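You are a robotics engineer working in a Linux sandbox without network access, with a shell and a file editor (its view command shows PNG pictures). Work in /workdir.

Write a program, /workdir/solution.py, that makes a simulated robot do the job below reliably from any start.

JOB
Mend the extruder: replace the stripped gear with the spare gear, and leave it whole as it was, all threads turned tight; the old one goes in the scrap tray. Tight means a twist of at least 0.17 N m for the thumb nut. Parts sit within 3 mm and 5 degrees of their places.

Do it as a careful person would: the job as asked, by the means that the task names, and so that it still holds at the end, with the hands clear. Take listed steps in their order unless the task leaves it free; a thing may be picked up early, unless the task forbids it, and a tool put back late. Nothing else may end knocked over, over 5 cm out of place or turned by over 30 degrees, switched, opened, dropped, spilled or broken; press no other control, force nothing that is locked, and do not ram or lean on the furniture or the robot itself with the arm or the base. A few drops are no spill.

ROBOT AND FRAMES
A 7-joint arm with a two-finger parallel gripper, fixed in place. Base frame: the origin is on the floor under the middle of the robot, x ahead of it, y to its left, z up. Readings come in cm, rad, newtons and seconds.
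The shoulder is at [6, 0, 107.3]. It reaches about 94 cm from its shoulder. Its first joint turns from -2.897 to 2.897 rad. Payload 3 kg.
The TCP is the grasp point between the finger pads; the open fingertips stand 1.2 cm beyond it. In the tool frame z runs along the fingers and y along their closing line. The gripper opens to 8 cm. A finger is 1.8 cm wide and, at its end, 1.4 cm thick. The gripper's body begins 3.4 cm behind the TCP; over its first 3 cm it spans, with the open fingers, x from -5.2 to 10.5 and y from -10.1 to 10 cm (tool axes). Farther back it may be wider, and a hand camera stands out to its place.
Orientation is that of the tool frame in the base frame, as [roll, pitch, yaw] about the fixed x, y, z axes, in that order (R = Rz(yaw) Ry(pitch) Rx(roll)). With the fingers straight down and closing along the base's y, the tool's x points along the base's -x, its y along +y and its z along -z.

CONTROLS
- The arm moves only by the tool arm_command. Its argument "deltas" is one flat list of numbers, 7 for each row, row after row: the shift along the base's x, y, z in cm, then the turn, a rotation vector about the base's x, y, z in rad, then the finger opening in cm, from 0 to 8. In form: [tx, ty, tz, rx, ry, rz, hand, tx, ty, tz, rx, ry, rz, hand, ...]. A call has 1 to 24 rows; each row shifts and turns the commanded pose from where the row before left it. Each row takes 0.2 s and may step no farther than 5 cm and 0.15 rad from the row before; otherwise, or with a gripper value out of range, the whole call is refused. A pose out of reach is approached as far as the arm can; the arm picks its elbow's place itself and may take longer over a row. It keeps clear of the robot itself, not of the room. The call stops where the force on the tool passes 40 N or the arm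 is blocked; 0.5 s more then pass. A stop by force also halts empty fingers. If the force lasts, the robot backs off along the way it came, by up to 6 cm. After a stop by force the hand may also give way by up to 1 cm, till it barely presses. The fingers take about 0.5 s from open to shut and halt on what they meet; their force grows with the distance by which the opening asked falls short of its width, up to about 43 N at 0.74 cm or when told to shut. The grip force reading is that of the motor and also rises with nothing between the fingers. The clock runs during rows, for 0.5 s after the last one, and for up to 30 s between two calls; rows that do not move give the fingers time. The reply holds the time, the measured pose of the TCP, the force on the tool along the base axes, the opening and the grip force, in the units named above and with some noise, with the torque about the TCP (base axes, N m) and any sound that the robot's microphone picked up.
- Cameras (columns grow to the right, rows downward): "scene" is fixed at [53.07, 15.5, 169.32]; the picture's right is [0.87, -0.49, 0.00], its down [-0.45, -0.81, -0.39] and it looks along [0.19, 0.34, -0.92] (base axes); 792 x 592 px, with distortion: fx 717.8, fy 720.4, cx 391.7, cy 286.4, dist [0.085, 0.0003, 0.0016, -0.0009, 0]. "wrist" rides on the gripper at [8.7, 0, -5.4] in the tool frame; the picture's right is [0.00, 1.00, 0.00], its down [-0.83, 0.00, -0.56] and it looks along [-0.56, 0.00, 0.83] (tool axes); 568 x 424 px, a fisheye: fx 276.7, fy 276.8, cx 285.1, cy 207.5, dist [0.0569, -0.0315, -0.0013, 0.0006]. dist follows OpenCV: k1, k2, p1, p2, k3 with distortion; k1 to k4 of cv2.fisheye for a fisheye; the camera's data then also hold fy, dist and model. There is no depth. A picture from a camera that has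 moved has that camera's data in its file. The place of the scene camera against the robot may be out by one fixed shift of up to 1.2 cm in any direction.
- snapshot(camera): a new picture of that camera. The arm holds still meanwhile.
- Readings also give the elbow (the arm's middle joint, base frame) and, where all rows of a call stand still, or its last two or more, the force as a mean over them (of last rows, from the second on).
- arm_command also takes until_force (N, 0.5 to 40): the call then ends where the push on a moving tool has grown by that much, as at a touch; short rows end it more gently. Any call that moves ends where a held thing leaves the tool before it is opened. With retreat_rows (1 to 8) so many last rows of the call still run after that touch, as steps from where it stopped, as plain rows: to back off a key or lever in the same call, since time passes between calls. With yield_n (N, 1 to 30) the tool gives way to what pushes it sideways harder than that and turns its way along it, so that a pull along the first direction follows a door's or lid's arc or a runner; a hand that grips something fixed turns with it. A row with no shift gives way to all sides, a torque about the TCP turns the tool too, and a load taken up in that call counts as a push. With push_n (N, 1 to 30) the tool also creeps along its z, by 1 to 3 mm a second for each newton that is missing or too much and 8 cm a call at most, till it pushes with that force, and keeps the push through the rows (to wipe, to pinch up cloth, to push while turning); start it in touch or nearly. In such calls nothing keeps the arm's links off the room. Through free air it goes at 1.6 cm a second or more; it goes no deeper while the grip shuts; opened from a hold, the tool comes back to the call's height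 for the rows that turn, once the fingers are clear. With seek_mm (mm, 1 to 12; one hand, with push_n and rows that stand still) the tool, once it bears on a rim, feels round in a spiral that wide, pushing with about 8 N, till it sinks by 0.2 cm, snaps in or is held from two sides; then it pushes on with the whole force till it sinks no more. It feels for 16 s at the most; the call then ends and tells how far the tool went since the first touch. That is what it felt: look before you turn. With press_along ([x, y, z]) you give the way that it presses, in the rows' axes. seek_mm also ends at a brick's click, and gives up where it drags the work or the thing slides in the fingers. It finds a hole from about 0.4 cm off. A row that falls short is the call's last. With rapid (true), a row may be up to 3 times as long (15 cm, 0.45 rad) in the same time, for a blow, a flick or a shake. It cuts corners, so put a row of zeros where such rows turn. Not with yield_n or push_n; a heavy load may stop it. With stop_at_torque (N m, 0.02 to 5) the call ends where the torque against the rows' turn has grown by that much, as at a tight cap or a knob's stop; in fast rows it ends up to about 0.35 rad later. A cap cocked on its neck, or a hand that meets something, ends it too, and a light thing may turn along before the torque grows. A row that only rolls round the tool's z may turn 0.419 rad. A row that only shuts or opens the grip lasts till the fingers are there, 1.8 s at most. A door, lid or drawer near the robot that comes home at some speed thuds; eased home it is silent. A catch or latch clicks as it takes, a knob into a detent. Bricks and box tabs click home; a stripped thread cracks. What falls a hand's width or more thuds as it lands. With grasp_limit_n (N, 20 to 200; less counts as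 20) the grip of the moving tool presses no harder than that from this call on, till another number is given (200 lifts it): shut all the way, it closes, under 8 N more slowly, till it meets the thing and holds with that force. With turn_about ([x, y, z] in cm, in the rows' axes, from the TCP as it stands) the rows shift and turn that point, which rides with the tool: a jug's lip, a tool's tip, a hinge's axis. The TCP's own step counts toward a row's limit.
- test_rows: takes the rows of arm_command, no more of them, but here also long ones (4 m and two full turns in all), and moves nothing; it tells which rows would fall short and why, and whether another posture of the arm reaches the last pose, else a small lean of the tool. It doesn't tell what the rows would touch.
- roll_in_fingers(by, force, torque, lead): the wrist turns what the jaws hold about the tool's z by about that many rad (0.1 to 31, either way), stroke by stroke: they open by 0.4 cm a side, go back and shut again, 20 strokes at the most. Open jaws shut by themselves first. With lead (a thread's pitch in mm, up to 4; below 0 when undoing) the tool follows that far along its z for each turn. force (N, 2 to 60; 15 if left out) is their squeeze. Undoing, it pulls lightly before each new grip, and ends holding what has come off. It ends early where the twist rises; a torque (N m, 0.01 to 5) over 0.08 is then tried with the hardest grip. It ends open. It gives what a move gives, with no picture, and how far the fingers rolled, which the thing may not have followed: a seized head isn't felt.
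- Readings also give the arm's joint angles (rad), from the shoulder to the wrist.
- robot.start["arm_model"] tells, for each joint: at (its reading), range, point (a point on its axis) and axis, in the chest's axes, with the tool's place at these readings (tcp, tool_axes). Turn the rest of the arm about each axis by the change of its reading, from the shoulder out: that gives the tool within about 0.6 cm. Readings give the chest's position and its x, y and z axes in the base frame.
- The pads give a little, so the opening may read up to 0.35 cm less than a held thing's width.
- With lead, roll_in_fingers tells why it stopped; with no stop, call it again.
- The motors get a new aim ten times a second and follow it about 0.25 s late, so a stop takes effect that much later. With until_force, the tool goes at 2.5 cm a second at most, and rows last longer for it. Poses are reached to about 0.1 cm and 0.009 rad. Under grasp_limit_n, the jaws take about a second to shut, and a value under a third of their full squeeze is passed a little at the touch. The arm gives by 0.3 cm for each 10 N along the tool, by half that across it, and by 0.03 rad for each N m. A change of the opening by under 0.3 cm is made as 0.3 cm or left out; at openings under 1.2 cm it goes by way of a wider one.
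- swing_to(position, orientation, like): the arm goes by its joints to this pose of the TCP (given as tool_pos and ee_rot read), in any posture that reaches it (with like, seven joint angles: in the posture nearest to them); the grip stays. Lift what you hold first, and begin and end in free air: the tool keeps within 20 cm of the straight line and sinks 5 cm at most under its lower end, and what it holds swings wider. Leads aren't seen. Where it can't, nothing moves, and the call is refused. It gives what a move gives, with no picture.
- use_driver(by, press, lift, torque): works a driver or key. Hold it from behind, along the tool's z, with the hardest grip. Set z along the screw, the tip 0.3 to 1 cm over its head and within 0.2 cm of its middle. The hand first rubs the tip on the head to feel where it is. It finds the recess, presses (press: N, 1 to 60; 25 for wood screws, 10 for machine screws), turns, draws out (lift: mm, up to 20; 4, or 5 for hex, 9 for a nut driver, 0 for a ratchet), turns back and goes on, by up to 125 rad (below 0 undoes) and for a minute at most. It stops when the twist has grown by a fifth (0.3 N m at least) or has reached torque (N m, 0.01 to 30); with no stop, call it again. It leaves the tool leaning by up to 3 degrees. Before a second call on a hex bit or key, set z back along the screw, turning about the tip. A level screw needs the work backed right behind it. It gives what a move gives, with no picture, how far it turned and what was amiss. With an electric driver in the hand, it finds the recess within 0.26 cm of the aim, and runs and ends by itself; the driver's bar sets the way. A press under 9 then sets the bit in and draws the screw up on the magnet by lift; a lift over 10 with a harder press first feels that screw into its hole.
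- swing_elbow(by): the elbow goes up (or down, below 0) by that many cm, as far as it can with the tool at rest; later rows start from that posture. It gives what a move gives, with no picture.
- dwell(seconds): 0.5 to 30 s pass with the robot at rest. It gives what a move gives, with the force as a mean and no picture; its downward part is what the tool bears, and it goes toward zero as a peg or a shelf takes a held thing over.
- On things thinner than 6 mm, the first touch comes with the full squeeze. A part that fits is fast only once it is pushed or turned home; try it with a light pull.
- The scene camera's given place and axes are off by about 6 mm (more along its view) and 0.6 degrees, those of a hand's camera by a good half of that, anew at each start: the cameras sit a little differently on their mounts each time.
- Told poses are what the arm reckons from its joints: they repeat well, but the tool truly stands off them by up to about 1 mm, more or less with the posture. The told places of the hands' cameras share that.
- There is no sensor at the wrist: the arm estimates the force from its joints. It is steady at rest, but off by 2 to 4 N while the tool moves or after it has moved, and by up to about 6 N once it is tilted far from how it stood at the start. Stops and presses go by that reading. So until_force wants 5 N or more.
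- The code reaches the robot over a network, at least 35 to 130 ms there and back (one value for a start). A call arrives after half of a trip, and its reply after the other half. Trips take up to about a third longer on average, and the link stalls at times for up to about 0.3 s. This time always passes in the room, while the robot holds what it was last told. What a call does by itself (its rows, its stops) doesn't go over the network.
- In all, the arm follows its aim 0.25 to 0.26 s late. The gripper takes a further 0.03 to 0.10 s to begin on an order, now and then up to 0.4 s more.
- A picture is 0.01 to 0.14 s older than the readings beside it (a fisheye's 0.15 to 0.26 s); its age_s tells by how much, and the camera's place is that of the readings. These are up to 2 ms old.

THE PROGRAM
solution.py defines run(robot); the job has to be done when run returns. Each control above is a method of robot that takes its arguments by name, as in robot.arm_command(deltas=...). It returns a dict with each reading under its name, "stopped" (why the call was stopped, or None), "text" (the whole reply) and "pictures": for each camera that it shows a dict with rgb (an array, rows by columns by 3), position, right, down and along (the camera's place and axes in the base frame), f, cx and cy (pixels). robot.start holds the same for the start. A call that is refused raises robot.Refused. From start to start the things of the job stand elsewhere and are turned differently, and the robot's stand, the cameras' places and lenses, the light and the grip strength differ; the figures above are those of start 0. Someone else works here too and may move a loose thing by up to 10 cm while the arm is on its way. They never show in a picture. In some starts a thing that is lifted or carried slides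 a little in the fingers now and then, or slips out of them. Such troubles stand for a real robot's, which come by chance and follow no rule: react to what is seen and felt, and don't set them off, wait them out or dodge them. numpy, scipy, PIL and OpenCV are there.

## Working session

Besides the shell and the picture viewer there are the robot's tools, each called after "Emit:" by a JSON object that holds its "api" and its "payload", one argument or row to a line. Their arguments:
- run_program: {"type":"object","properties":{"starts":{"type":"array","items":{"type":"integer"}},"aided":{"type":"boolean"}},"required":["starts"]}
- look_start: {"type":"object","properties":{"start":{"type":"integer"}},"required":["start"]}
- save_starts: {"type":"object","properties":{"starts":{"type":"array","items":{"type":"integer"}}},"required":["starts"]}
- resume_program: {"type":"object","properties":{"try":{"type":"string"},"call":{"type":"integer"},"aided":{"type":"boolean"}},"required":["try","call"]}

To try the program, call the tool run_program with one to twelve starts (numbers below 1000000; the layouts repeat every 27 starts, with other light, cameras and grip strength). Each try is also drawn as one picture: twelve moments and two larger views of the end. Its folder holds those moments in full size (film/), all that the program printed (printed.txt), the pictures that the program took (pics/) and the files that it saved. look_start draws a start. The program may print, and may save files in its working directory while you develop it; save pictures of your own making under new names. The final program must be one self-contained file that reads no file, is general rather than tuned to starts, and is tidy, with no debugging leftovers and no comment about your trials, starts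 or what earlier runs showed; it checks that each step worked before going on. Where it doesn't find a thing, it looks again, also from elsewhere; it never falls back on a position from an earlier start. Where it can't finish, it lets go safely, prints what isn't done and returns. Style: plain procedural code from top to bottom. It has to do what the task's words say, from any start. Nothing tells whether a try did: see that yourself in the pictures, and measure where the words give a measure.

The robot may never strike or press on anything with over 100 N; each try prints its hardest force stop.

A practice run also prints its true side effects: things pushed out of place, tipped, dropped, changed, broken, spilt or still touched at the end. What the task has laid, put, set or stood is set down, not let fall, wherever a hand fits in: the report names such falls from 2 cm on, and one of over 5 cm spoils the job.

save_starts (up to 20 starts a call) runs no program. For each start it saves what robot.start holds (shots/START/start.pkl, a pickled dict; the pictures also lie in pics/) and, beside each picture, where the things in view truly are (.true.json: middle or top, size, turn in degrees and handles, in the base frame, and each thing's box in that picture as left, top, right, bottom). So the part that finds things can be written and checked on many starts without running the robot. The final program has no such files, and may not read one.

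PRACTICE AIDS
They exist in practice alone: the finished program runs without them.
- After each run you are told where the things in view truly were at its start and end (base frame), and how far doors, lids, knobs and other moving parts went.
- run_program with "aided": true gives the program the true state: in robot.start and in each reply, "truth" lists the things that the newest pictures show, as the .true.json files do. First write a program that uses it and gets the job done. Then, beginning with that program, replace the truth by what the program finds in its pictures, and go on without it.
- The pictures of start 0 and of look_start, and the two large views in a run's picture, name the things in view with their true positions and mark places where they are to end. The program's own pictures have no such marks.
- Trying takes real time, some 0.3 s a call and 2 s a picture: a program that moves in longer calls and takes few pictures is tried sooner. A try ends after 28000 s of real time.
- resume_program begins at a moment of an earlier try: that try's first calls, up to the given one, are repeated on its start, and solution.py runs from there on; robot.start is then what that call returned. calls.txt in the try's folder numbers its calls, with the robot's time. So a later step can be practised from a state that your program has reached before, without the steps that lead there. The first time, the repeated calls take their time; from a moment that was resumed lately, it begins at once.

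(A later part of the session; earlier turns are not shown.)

```bash
cd /workdir && ls && ls dev runs && cat dev/lib1.py dev/cam.py dev/mont.py
```

```text
dev
pics
runs
shots
solution.py
start0
summ.py
dev:
cam.py
e1.py
e2.py
e3.py
e4.py
e5.py
e6.py
e7.py
e8.py
lib0.py
lib1.py
mont.py

runs:
003_start1
004_start1
005_start18
006_start1
007_start1
008_start1
009_start1
010_start0
010_start13
010_start16
010_start17
010_start23
010_start25
import pickle, time
import numpy as np
import cv2
from scipy.spatial.transform import Rotation as Rot

S = {}
LOG = []
KNOWN = ['stopped', 'text', 'time_s', 'tool_pos', 'ee_rot', 'ft_force', 'torque', 'grip_width', 'finger_force', 'joint angles', 'elbow', "joints allow a turn about the tool's z of", 'chest position', 'chest axes', 'truth', 'pictures', 'arm_model']

def note(r, tag=''):
    S['r'] = r
    S['p'] = np.array(r['tool_pos'], float)
    S['R'] = Rot.from_euler('xyz', r['ee_rot']).as_matrix()
    if 'cp' not in S:
        S['cp'], S['cR'] = S['p'].copy(), S['R'].copy()
    LOG.append((tag, r))
    e = (S['p'] - S['cp']) * 10; w = Rot.from_matrix(S['R'] @ S['cR'].T).as_rotvec() * 1000
    if tag != 'move' or r['stopped']:
        print(tag, '%.0f' % r['time_s'], r['tool_pos'], 'h%.2f' % np.arctan2(-S['R'][1, 0], -S['R'][0, 0]), 'F', r['ft_force'], 'Tz', r['torque'][2], 'w', r['grip_width'], (r['stopped'] or '')[:60], {k: v for k, v in r.items() if k not in KNOWN and not k.startswith(('stopped', 'mean'))} or '')
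    return r

def down(head, lean=0.0):
    return Rot.from_euler('z', head).as_matrix() @ Rot.from_euler('y', -lean).as_matrix() @ np.diag([-1., 1., -1.])

def send(robot, rows, tag='rows', **kw):
    rows = np.array(rows, float)
    tot = np.cumsum(rows[:, :6], 0)
    tot = np.hstack([tot[:, :3].round(2), tot[:, 3:].round(3)])
    rows[:, :6] = np.diff(np.vstack([np.zeros(6), tot]), axis=0).round(3)
    for i in range(0, len(rows), 24):
        part = rows[i:i + 24]
        r = robot.arm_command(deltas=[float(v) for row in part for v in row], **kw)
        p0 = S['cp'].copy()
        for row in part:
            S['cp'] = S['cp'] + row[:3]; S['cR'] = Rot.from_rotvec(row[3:6]).as_matrix() @ S['cR']; S['hand'] = row[6]
        if r['stopped']:
            d = S['cp'] - p0
            if 'lies on the row' in r['stopped'] and d @ d > 1e-6:
                S['cp'] = p0 + d * ((np.array(r['tool_pos']) - p0) @ d) / (d @ d)
            else:
                S['cp'] = np.array(r['tool_pos']); S['cR'] = Rot.from_euler('xyz', r['ee_rot']).as_matrix()
        note(r, tag)
        if r['stopped']: break
    return r

def move(robot, p, R=None, hand=None, step=4.0, turn=0.14, tag='move', hold=0, **kw):
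    if hand is not None: S['hand'] = hand
    R = S['cR'] if R is None else R
    d = np.array(p, float) - S['cp']
    w = Rot.from_matrix(R @ S['cR'].T).as_rotvec()
    n = int(max(1, np.ceil(np.linalg.norm(d) / step), np.ceil(np.linalg.norm(w) / turn)))
    return send(robot, [list(d / n) + list(w / n) + [S['hand']]] * n + [[0] * 6 + [S['hand']]] * hold, tag, **kw)

def settle(robot, p, R, n=3, tol=0.025):
    for k in range(n):
        d = np.array(p) - S['p']; w = Rot.from_matrix(R @ S['R'].T).as_rotvec()
        if np.linalg.norm(d) < tol and np.linalg.norm(w) < 0.004: break
        send(robot, [[*d, *w, S['hand']]], 'settle')
    print('   settled err', np.round((S['p'] - p) * 10, 2), np.round(Rot.from_matrix(S['R'] @ R.T).as_rotvec() * 1000))

def grip(robot, hand, n=1, tag='grip', **kw):
    return send(robot, [[0, 0, 0, 0, 0, 0, float(hand)]] * n, tag, **kw)

def snap(robot, cam='wrist', tag='snap'):
    r = robot.snapshot(camera=cam)
    LOG.append((tag, r))
    return r

def thing(r, name):
    return [t for t in r['truth'] if t['name'] == name]

def show(r, names):
    for t in r.get('truth', []):
        if t['name'] in names: print('     ', t['name'], t.get('centre'), t.get('yaw'), t.get('tilt'))

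def save():
    pickle.dump(LOG, open('log.pkl', 'wb'))

def ab(a, b):
    return np.array([a + b, b - a]) / 2 ** .5
import numpy as np, cv2, pickle, json
def project(pic, P):
    P=np.asarray(P,float)
    M=np.array([pic['right'],pic['down'],pic['along']],float)
    q=(P-np.array(pic['position']))@M.T
    d=pic['dist']
    if pic['model']=='fisheye':
        r=np.hypot(q[...,0],q[...,1])+1e-12; th=np.arctan2(r,q[...,2]); t2=th*th
        s=th*(1+t2*(d[0]+t2*(d[1]+t2*(d[2]+t2*d[3]))))/r
        x,y=q[...,0]*s,q[...,1]*s
        x=np.where(th<1.25,x,-9)
    else:
        x,y=q[...,0]/q[...,2],q[...,1]/q[...,2]; r2=x*x+y*y; k=1+r2*(d[0]+r2*(d[1]+r2*d[4]))
        x,y=x*k+2*d[2]*x*y+d[3]*(r2+2*x*x), y*k+d[2]*(r2+2*y*y)+2*d[3]*x*y
    return np.stack([pic['f']*x+pic['cx'],pic['fy']*y+pic['cy']],-1)
def rect(pic,z=76.,a0=-50,a1=50,b0=40,b1=115,res=0.15):
    a,b=np.meshgrid(np.arange(a0,a1,res),np.arange(b1,b0,-res))
    P=np.stack([(a+b)/2**.5,(b-a)/2**.5,np.full_like(a,z)],-1)
    uv=project(pic,P).astype(np.float32)
    return cv2.remap(pic['rgb'],uv[...,0],uv[...,1],cv2.INTER_LINEAR)
import sys
from PIL import Image, ImageDraw
def mont(files,out,cols=3,scale=1.0,crop=None):
    ims=[Image.open(f).convert('RGB') for f in files]
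    if crop: ims=[i.crop(crop) for i in ims]
    w=int(max(i.width for i in ims)*scale); h=int(max(i.height for i in ims)*scale)
    rows=(len(ims)+cols-1)//cols
    W=Image.new('RGB',(w*cols,h*rows))
    for k,(i,f) in enumerate(zip(ims,files)):
        i=i.resize((int(i.width*scale),int(i.height*scale)),Image.LANCZOS)
        ImageDraw.Draw(i).text((3,3),'/'.join(f.split('/')[-3:]),fill=(0,255,0))
        W.paste(i,((k%cols)*w,(k//cols)*h))
    W.save(out,quality=90)
if __name__=='__main__':
    a=sys.argv
    crop=None
    fs=a[4:]
    if fs[0].startswith('crop='): crop=tuple(map(int,fs[0][5:].split(','))); fs=fs[1:]
    mont(fs,a[1],int(a[2]),float(a[3]),crop)
```

```bash
cd /workdir && cat dev/e8.py; cat summ.py; python3 summ.py | head -60; ls runs/010_start0 runs/010_start0/pics
```

```text
def polar(r, az, z):
    return np.array([6 + r * np.cos(az), r * np.sin(az), z])

def run(robot):
  try:
    t0 = time.time()
    r = note(robot.start, 'start'); S['hand'] = 8
    st = thing(r, 'extruder stand')[0]
    c = np.array(st['centre'][:2]); yaw = np.radians(st['yaw'])
    u = np.array([np.cos(yaw), np.sin(yaw)])
    az = np.arctan2(c[1], c[0] - 6); rs = np.hypot(c[0] - 6, c[1])
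    for daz, rr, z, lean in ((0.27, 64, 101, -0.4), (0, 52, 104, -0.25), (-0.27, 64, 101, -0.4), (0, 66, 102, -0.45)):
        move(robot, polar(rr, az + daz, z), down(az + daz, lean)); snap(robot, tag='survey')
    for dh, lean, z, fw in ((0, 0, 93, 1), (-1.2, 0, 91, 0), (1.2, 0, 91, 0), (0, 0.4, 93, 0), (0, -0.3, 95, -3)):
        move(robot, polar(min(rs + fw, 78 + 15 * min(lean, 0) - 0.25 * (z - 90)), az, z), down(az + dh, lean)); r = snap(robot, tag='calib')
    c = np.array(thing(r, 'extruder stand')[0]['centre'][:2])
    n = min((c + 6.4 * u, c - 6.4 * u), key=lambda q: np.hypot(q[0] - 6, q[1]))
    def nut():
        r = snap(robot, tag='nut')
        t = min(thing(r, 'thumb nut'), key=lambda t: np.hypot(*(t['centre'][:2] - n)))
        return t['centre'], t['yaw'], thing(r, 'extruder stand')[0]['yaw']
    move(robot, [*n, 92], down(az), hand=3.6)
    move(robot, [*n, 87.3], step=1)
    grip(robot, 0, grasp_limit_n=200)
    print(nut())
    for T in (0.1, 0.15, 0.2, 0.25, 0.3, 0.4):
        r = send(robot, [[0, 0, 0, 0, 0, 0.03, 0]] * 8, 'undo %.2f' % T, stop_at_torque=T)
        if not r['stopped']: break
    send(robot, [[0, 0, 0, 0, 0, 0.1, 0]] * 8, 'undo')
    print(nut())
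    for T in (0.1, 0.15, 0.2, 0.25, 0.3, 0.35, 0.4, 0.5, 0.6):
        r = send(robot, [[0, 0, 0, 0, 0, -0.05, 0]] * 24, 'do %.2f' % T, stop_at_torque=T)
        if T in (0.2, 0.3, 0.4, 0.6): print(nut())
        if not r['stopped']: break
    grip(robot, 3.6)
    move(robot, [*n, 93])
    for name in ('spare gear', 'scrap tray'):
        t = thing(robot.start, name)
        if not t: continue
        q = np.array(t[0].get('centre', t[0].get('top')))
        a = np.arctan2(q[1], q[0] - 6); rr = min(np.hypot(q[0] - 6, q[1]), 77)
        move(robot, polar(rr, a, 93), down(a), hand=8); snap(robot, tag=name)
        move(robot, polar(rr, a, 88), down(a)); r = snap(robot, tag=name); print(q); show(r, [name])
        move(robot, polar(rr, a, 93), down(a))
    print('real', time.time() - t0, 'sim', S['r']['time_s'])
  finally:
    save()
import json,pickle,numpy as np,collections
names=collections.Counter()
for s in range(40):
    t=json.load(open(f'shots/{s}/pics/000_scene.true.json'))
    t2=json.load(open(f'shots/{s}/pics/000_wrist.true.json'))
    d=pickle.load(open(f'shots/{s}/start.pkl','rb'))
    T={}
    for x in t['things']+t2['things']:
        names[x['name']]+=1
        if 'centre' in x: T[x['name']]=x
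    f=lambda n:(T[n]['centre'][:2],T[n].get('yaw'), 'box' in T[n]) if n in T else None
    st=T['extruder stand']
    print(s,'tool',np.round(d['tool_pos']),'cam',np.round(d['pictures']['scene']['position']),'stand',st['centre'],st['yaw'],'r=%.0f'%np.hypot(st['centre'][0]-6,st['centre'][1]),'spare',f('spare gear'),'tray',f('scrap tray'))
print(names)
0 tool [ 34.  38. 105.] cam [ 53.  16. 169.] stand [67.7, 40.4, 81.5] -51.0 r=74 spare ([84.4, 35.4], -51.0, False) tray ([56.0, 56.7], -169.0, True)
1 tool [ 34.  44. 109.] cam [ 45.  23. 174.] stand [50.6, 49.6, 81.5] -23.0 r=67 spare ([62.1, 24.0], 65.0, True) tray ([32.5, 59.4], -45.0, True)
2 tool [-21.  35. 103.] cam [-21.  41. 173.] stand [24.3, 75.0, 81.5] -40.0 r=77 spare ([13.1, 60.0], 175.0, False) tray None
3 tool [ 14.  38. 111.] cam [ 23.  47. 176.] stand [39.4, 67.9, 81.5] -38.0 r=76 spare ([51.9, 41.7], -159.0, True) tray ([28.6, 57.4], -160.0, True)
4 tool [ 38.  41. 114.] cam [  6.  56. 198.] stand [57.1, 58.2, 81.5] -42.0 r=77 spare ([63.7, 43.9], -132.0, True) tray None
5 tool [ 40.  30. 104.] cam [ 49.  49. 172.] stand [74.1, 30.4, 81.5] -115.0 r=75 spare ([56.7, 28.1], 148.0, True) tray ([60.0, 49.0], -90.0, True)
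6 tool [  8.  55. 104.] cam [ 36.  36. 173.] stand [51.7, 47.9, 81.5] 9.0 r=66 spare ([65.7, 39.7], -110.0, True) tray ([32.5, 59.4], -45.0, True)
7 tool [ 34.  44. 106.] cam [ 50.  18. 169.] stand [52.6, 41.2, 81.5] -28.0 r=62 spare ([68.7, 37.6], 31.0, False) tray ([39.6, 52.3], -45.0, True)
8 tool [ 15.  52. 106.] cam [  1.  76. 152.] stand [61.1, 52.4, 81.5] -69.0 r=76 spare ([71.6, 38.1], -30.0, True) tray ([39.6, 59.4], -45.0, True)
9 tool [ 39.  13. 106.] cam [ 36.  42. 178.] stand [49.9, 61.5, 81.5] 16.0 r=76 spare ([63.9, 37.7], 144.0, True) tray None
10 tool [ 45.  31. 107.] cam [ 27.  71. 167.] stand [59.5, 50.8, 81.5] -77.0 r=74 spare ([52.4, 29.4], 162.0, True) tray ([44.3, 47.2], -128.0, True)
11 tool [ 40.  27. 106.] cam [ 25.  45. 169.] stand [52.1, 61.0, 81.5] -35.0 r=76 spare ([64.1, 50.7], -36.0, True) tray None
12 tool [ 23.  31. 104.] cam [ 28.  35. 170.] stand [64.9, 47.8, 81.5] -43.0 r=76 spare ([55.0, 40.0], -168.0, True) tray ([43.1, 55.9], -45.0, True)
13 tool [ 40.   7. 109.] cam [ 71. -34. 139.] stand [67.6, 45.2, 81.5] 8.0 r=76 spare ([69.6, 19.9], -149.0, True) tray None
14 tool [ 43.   9. 104.] cam [ 34.  26. 175.] stand [56.8, 60.2, 81.5] -54.0 r=79 spare ([58.5, 36.1], -149.0, True) tray None
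15 tool [ 28.  40. 113.] cam [  8.  58. 173.] stand [41.1, 64.8, 81.5] -46.0 r=74 spare ([52.6, 34.4], 121.0, True) tray ([32.9, 46.6], 44.0, True)
16 tool [ 16.  52. 104.] cam [ 15.  15. 171.] stand [60.0, 38.4, 81.5] -34.0 r=66 spare ([44.5, 26.7], -10.0, True) tray None
17 tool [ 49.   9. 105.] cam [ 33.  24. 173.] stand [64.1, 47.4, 81.5] -51.0 r=75 spare ([80.0, 43.1], 6.0, True) tray None
18 tool [ 41.  37. 105.] cam [ 36.  40. 174.] stand [59.8, 56.9, 81.5] 7.0 r=78 spare ([74.4, 38.1], 168.0, True) tray ([39.6, 59.4], -45.0, True)
19 tool [ 10.  54. 104.] cam [ 27.  34. 172.] stand [55.0, 53.4, 81.5] -46.0 r=72 spare ([66.8, 31.5], 72.0, True) tray ([32.5, 59.4], -45.0, True)
20 tool [ 20.  48. 108.] cam [ 31.  46. 171.] stand [57.4, 60.3, 81.5] -65.0 r=79 spare ([49.0, 49.8], -104.0, True) tray ([40.2, 55.8], 40.0, True)
21 tool [ 17.  47. 112.] cam [ 37.  35. 173.] stand [59.7, 51.1, 81.5] 11.0 r=74 spare ([63.3, 35.6], 126.0, True) tray ([39.6, 59.4], -45.0, True)
22 tool [ 41.  35. 106.] cam [  7.  39. 169.] stand [32.5, 64.8, 81.5] -2.0 r=70 spare ([54.1, 52.9], 135.0, True) tray ([16.0, 55.0], 0.0, True)
23 tool [  7.  42. 105.] cam [ 36.  46. 175.] stand [53.3, 64.9, 81.5] -49.0 r=80 spare ([41.3, 61.8], -179.0, True) tray None
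24 tool [ 37.  31. 109.] cam [ 14.  47. 170.] stand [49.0, 57.6, 81.5] -92.0 r=72 spare ([61.2, 42.0], 2.0, True) tray None
25 tool [ 47.  11. 105.] cam [ 45.   7. 169.] stand [51.2, 37.1, 81.5] 3.0 r=58 spare ([64.1, 50.7], -132.0, True) tray None
26 tool [ 37.  33. 112.] cam [ 43.  37. 175.] stand [63.7, 50.9, 81.5] -24.0 r=77 spare ([72.4, 34.9], 78.0, True) tray None
27 tool [ 34.  45. 108.] cam [ 54.  25. 172.] stand [67.7, 40.4, 81.5] -51.0 r=74 spare ([84.4, 35.4], -51.0, False) tray ([56.0, 56.7], -169.0, True)
28 tool [ 11.  40. 103.] cam [ 45.  20. 173.] stand [50.6, 49.6, 81.5] -23.0 r=67 spare ([62.1, 24.0], 65.0, True) tray ([32.5, 59.4], -45.0, True)
29 tool [-13.  47. 108.] cam [ -8.  60. 171.] stand [24.2, 75.0, 81.5] -40.0 r=77 spare ([13.1, 60.0], 175.0, True) tray None
30 tool [  4.  51. 111.] cam [ 19.  30. 172.] stand [39.3, 67.9, 81.5] -38.0 r=76 spare ([51.9, 41.7], -159.0, True) tray ([28.5, 57.4], -160.0, True)
31 tool [ 39.  14. 111.] cam [ 41.  40. 179.] stand [57.1, 58.2, 81.5] -42.0 r=77 spare ([63.7, 43.9], -132.0, True) tray None
32 tool [ 39. -13. 113.] cam [ 44.  25. 182.] stand [74.1, 30.4, 81.5] -115.0 r=75 spare ([56.7, 28.1], 148.0, True) tray None
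33 tool [  5.  40. 110.] cam [ 46.  26. 177.] stand [51.7, 47.9, 81.5] 9.0 r=66 spare ([65.7, 39.7], -110.0, True) tray None
34 tool [ 46.  -3. 107.] cam [ 48.  22. 177.] stand [52.6, 41.2, 81.5] -28.0 r=62 spare ([68.7, 37.6], 31.0, True) tray None
35 tool [ 37.  39. 106.] cam [ 36.  33. 171.] stand [61.1, 52.4, 81.5] -69.0 r=76 spare ([71.6, 38.1], -30.0, True) tray ([39.6, 59.4], -45.0, True)
36 tool [ 47.  10. 104.] cam [ 33.  25. 174.] stand [49.9, 61.5, 81.5] 16.0 r=76 spare ([63.9, 37.7], 144.0, True) tray None
37 tool [  9.  51. 105.] cam [ 30.  50. 176.] stand [59.5, 50.8, 81.5] -77.0 r=74 spare ([52.4, 29.4], 162.0, True) tray None
38 tool [ 12.  39. 111.] cam [ 35.  41. 176.] stand [52.1, 61.0, 81.5] -35.0 r=76 spare ([64.1, 50.7], -36.0, True) tray None
39 tool [ 32.  43. 111.] cam [ 45.  19. 167.] stand [64.9, 47.8, 81.5] -43.0 r=76 spare ([55.0, 39.9], -168.0, True) tray ([43.1, 55.9], -45.0, True)
Counter({'thumb nut': 160, 'scrap tray': 120, 'extruder stand': 80, 'motor pinion': 80, 'spare gear': 80, 'drive gear': 80, 'gear cover': 80, 'stripped gear': 80, 'orange filament spool': 26, 'thrust bearing': 20, 'axle spacer': 18, 'tangled failed print': 2, 'bed up button': 2, 'bed down button': 2, 'motors free button': 2, 'stop button': 2, 'fan dial': 2, 'kitchen scale tare button': 2})
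runs/010_start0:
calls.txt
film
film.png
log.pkl
pics
printed.txt
solution.py

runs/010_start0/pics:
000_scene.json
000_scene.png
000_wrist.json
000_wrist.png
002_wrist.json
002_wrist.png
004_wrist.json
004_wrist.png
007_wrist.json
007_wrist.png
009_wrist.json
009_wrist.png
011_wrist.json
011_wrist.png
014_wrist.json
014_wrist.png
016_wrist.json
016_wrist.png
019_wrist.json
019_wrist.png
021_wrist.json
021_wrist.png
026_wrist.json
026_wrist.png
030_wrist.json
030_wrist.png
035_wrist.json
035_wrist.png
038_wrist.json
038_wrist.png
042_wrist.json
042_wrist.png
047_wrist.json
047_wrist.png
052_wrist.json
052_wrist.png
054_wrist.json
054_wrist.png
057_wrist.json
057_wrist.png
060_wrist.json
060_wrist.png
```

```bash
cd /workdir && p=runs/010_start0/pics && python3 dev/mont.py /tmp/m.jpg 3 1.0 $p/002_wrist.png $p/004_wrist.png $p/007_wrist.png $p/009_wrist.png $p/011_wrist.png $p/014_wrist.png $p/016_wrist.png $p/019_wrist.png $p/021_wrist.png $p/052_wrist.png $p/054_wrist.png $p/060_wrist.png
```

```text
(no output)
```

View /tmp/m.jpg

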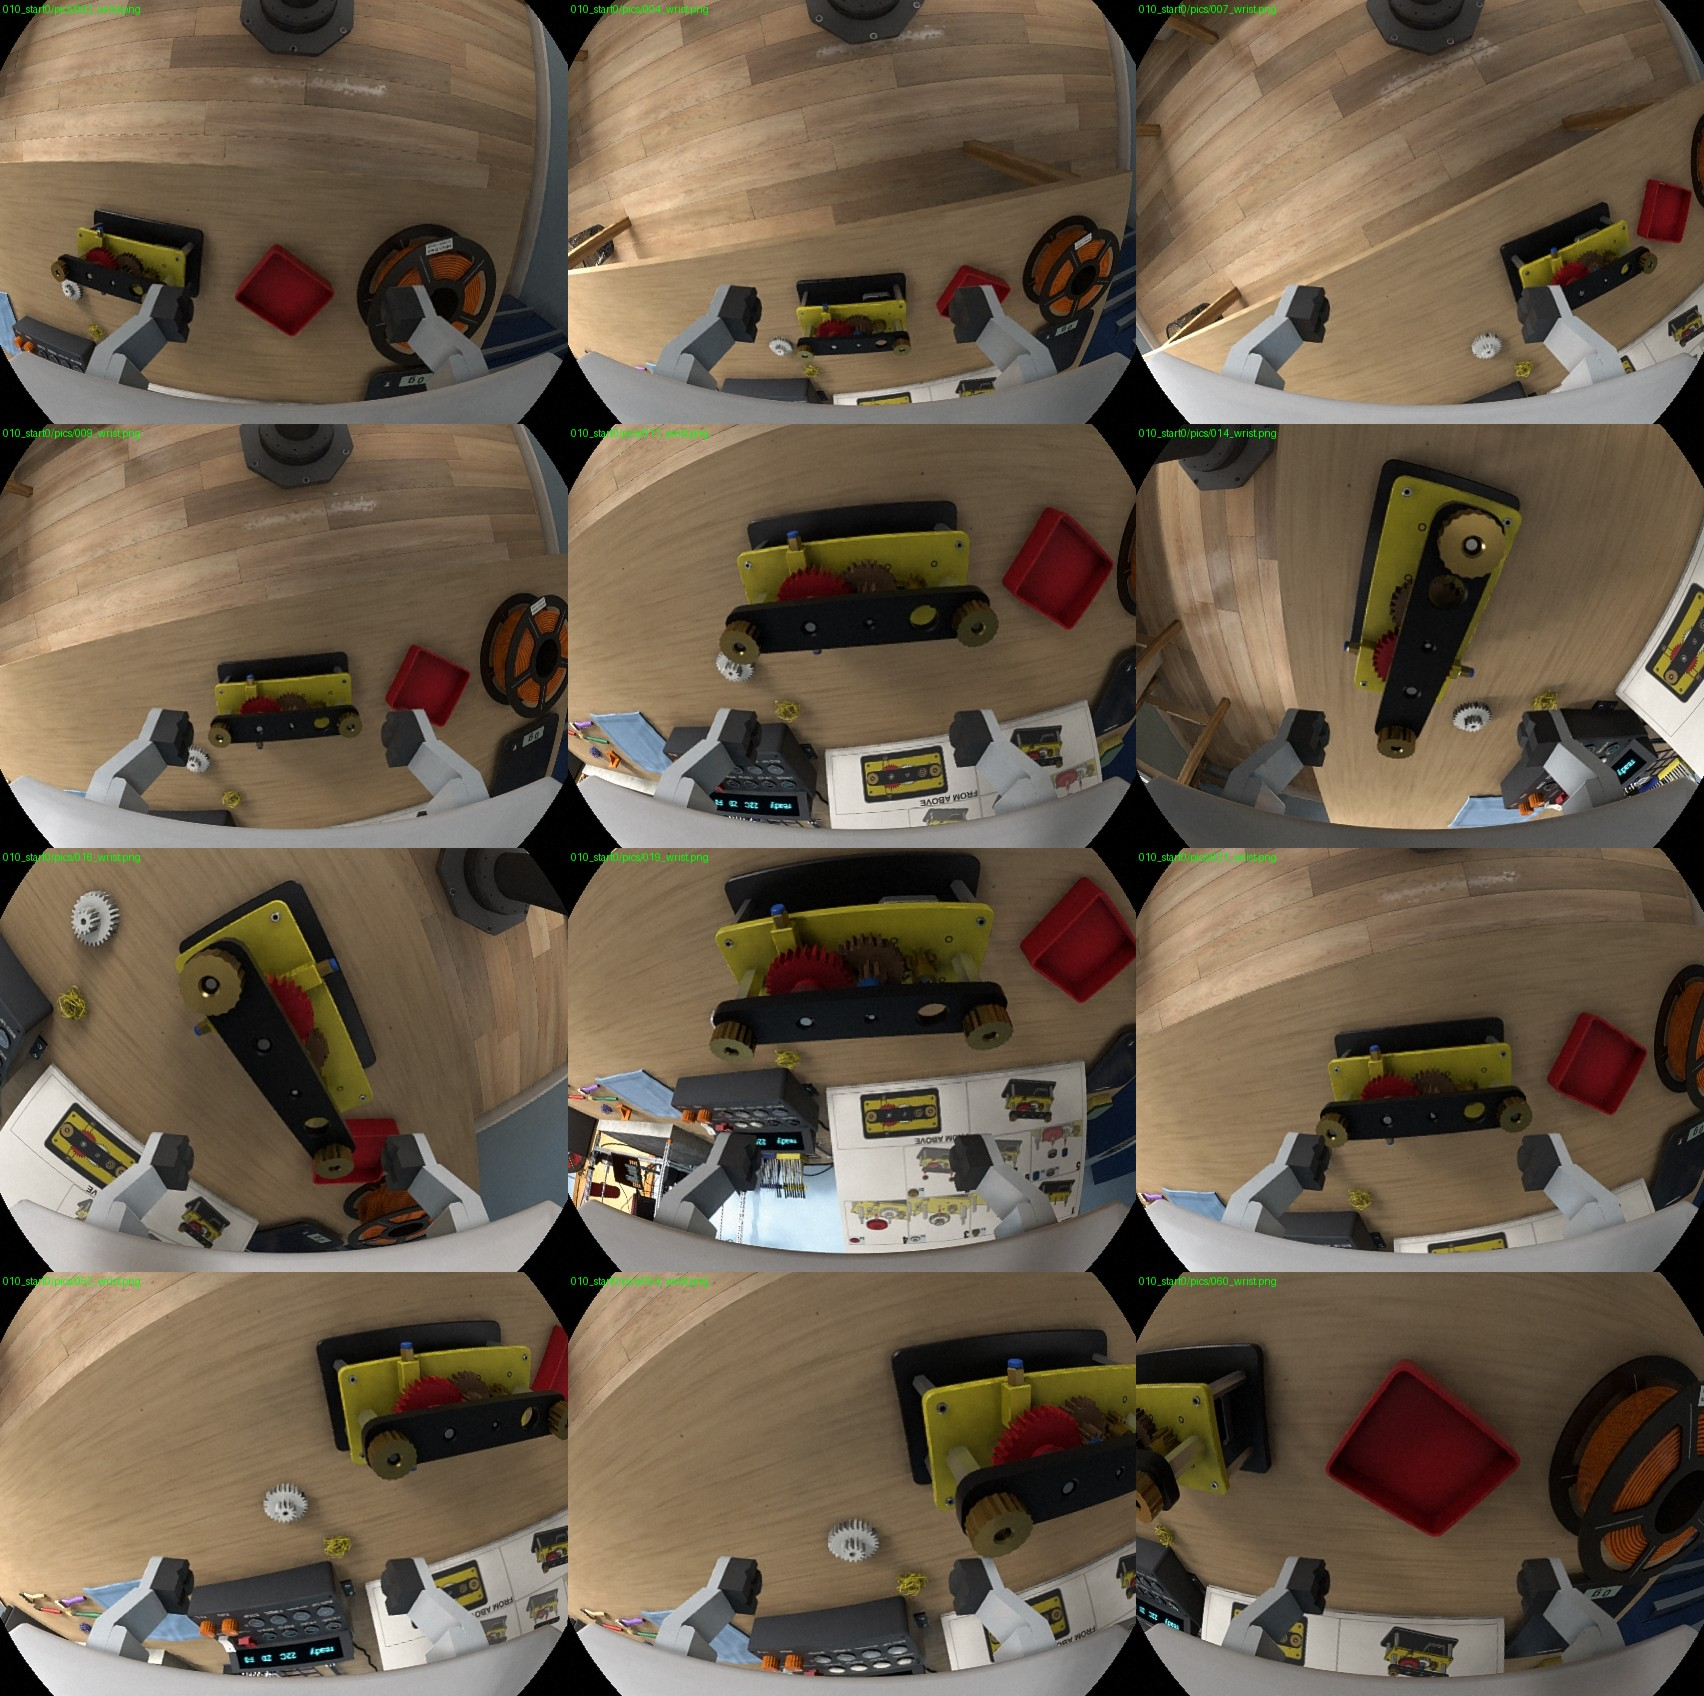

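```bash
cd /workdir && python3 - <<'E'
import pickle,cv2,numpy as np
ims=[]
for s in (13,16,17,23,25):
    L=pickle.load(open(f'runs/010_start{s}/log.pkl','rb'))
    P=[(t,r['pictures']['wrist']['rgb']) for t,r in L if r.get('pictures') and 'wrist' in r['pictures']]
    print(s,[t for t,_ in P])
    sel=[P[2][1],P[4][1],P[5][1],P[6][1]]
    ims.append(np.hstack(sel))
im=np.vstack(ims); cv2.imwrite('/tmp/m.jpg',cv2.resize(im,None,fx=.8,fy=.8,interpolation=cv2.INTER_AREA)[...,::-1])
E
```

```text
13 ['start', 'survey', 'survey', 'survey', 'survey', 'calib', 'calib', 'calib', 'calib', 'calib', 'nut', 'nut', 'nut', 'nut', 'nut', 'nut', 'spare gear', 'spare gear', 'scrap tray', 'scrap tray']
16 ['start', 'survey', 'survey', 'survey', 'survey', 'calib', 'calib', 'calib', 'calib', 'calib', 'nut', 'nut', 'nut', 'nut', 'nut', 'nut', 'spare gear', 'spare gear', 'scrap tray', 'scrap tray']
17 ['start', 'survey', 'survey', 'survey', 'survey', 'calib', 'calib', 'calib', 'calib', 'calib', 'nut', 'nut', 'nut', 'spare gear', 'spare gear', 'scrap tray', 'scrap tray']
23 ['start', 'survey', 'survey', 'survey', 'survey', 'calib', 'calib', 'calib', 'calib', 'calib', 'nut', 'nut', 'nut', 'nut', 'nut', 'spare gear', 'spare gear', 'scrap tray', 'scrap tray']
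25 ['start', 'survey', 'survey', 'survey', 'survey', 'calib', 'calib', 'calib', 'calib', 'calib', 'nut', 'nut', 'nut', 'nut', 'nut', 'spare gear', 'spare gear', 'scrap tray', 'scrap tray']
```

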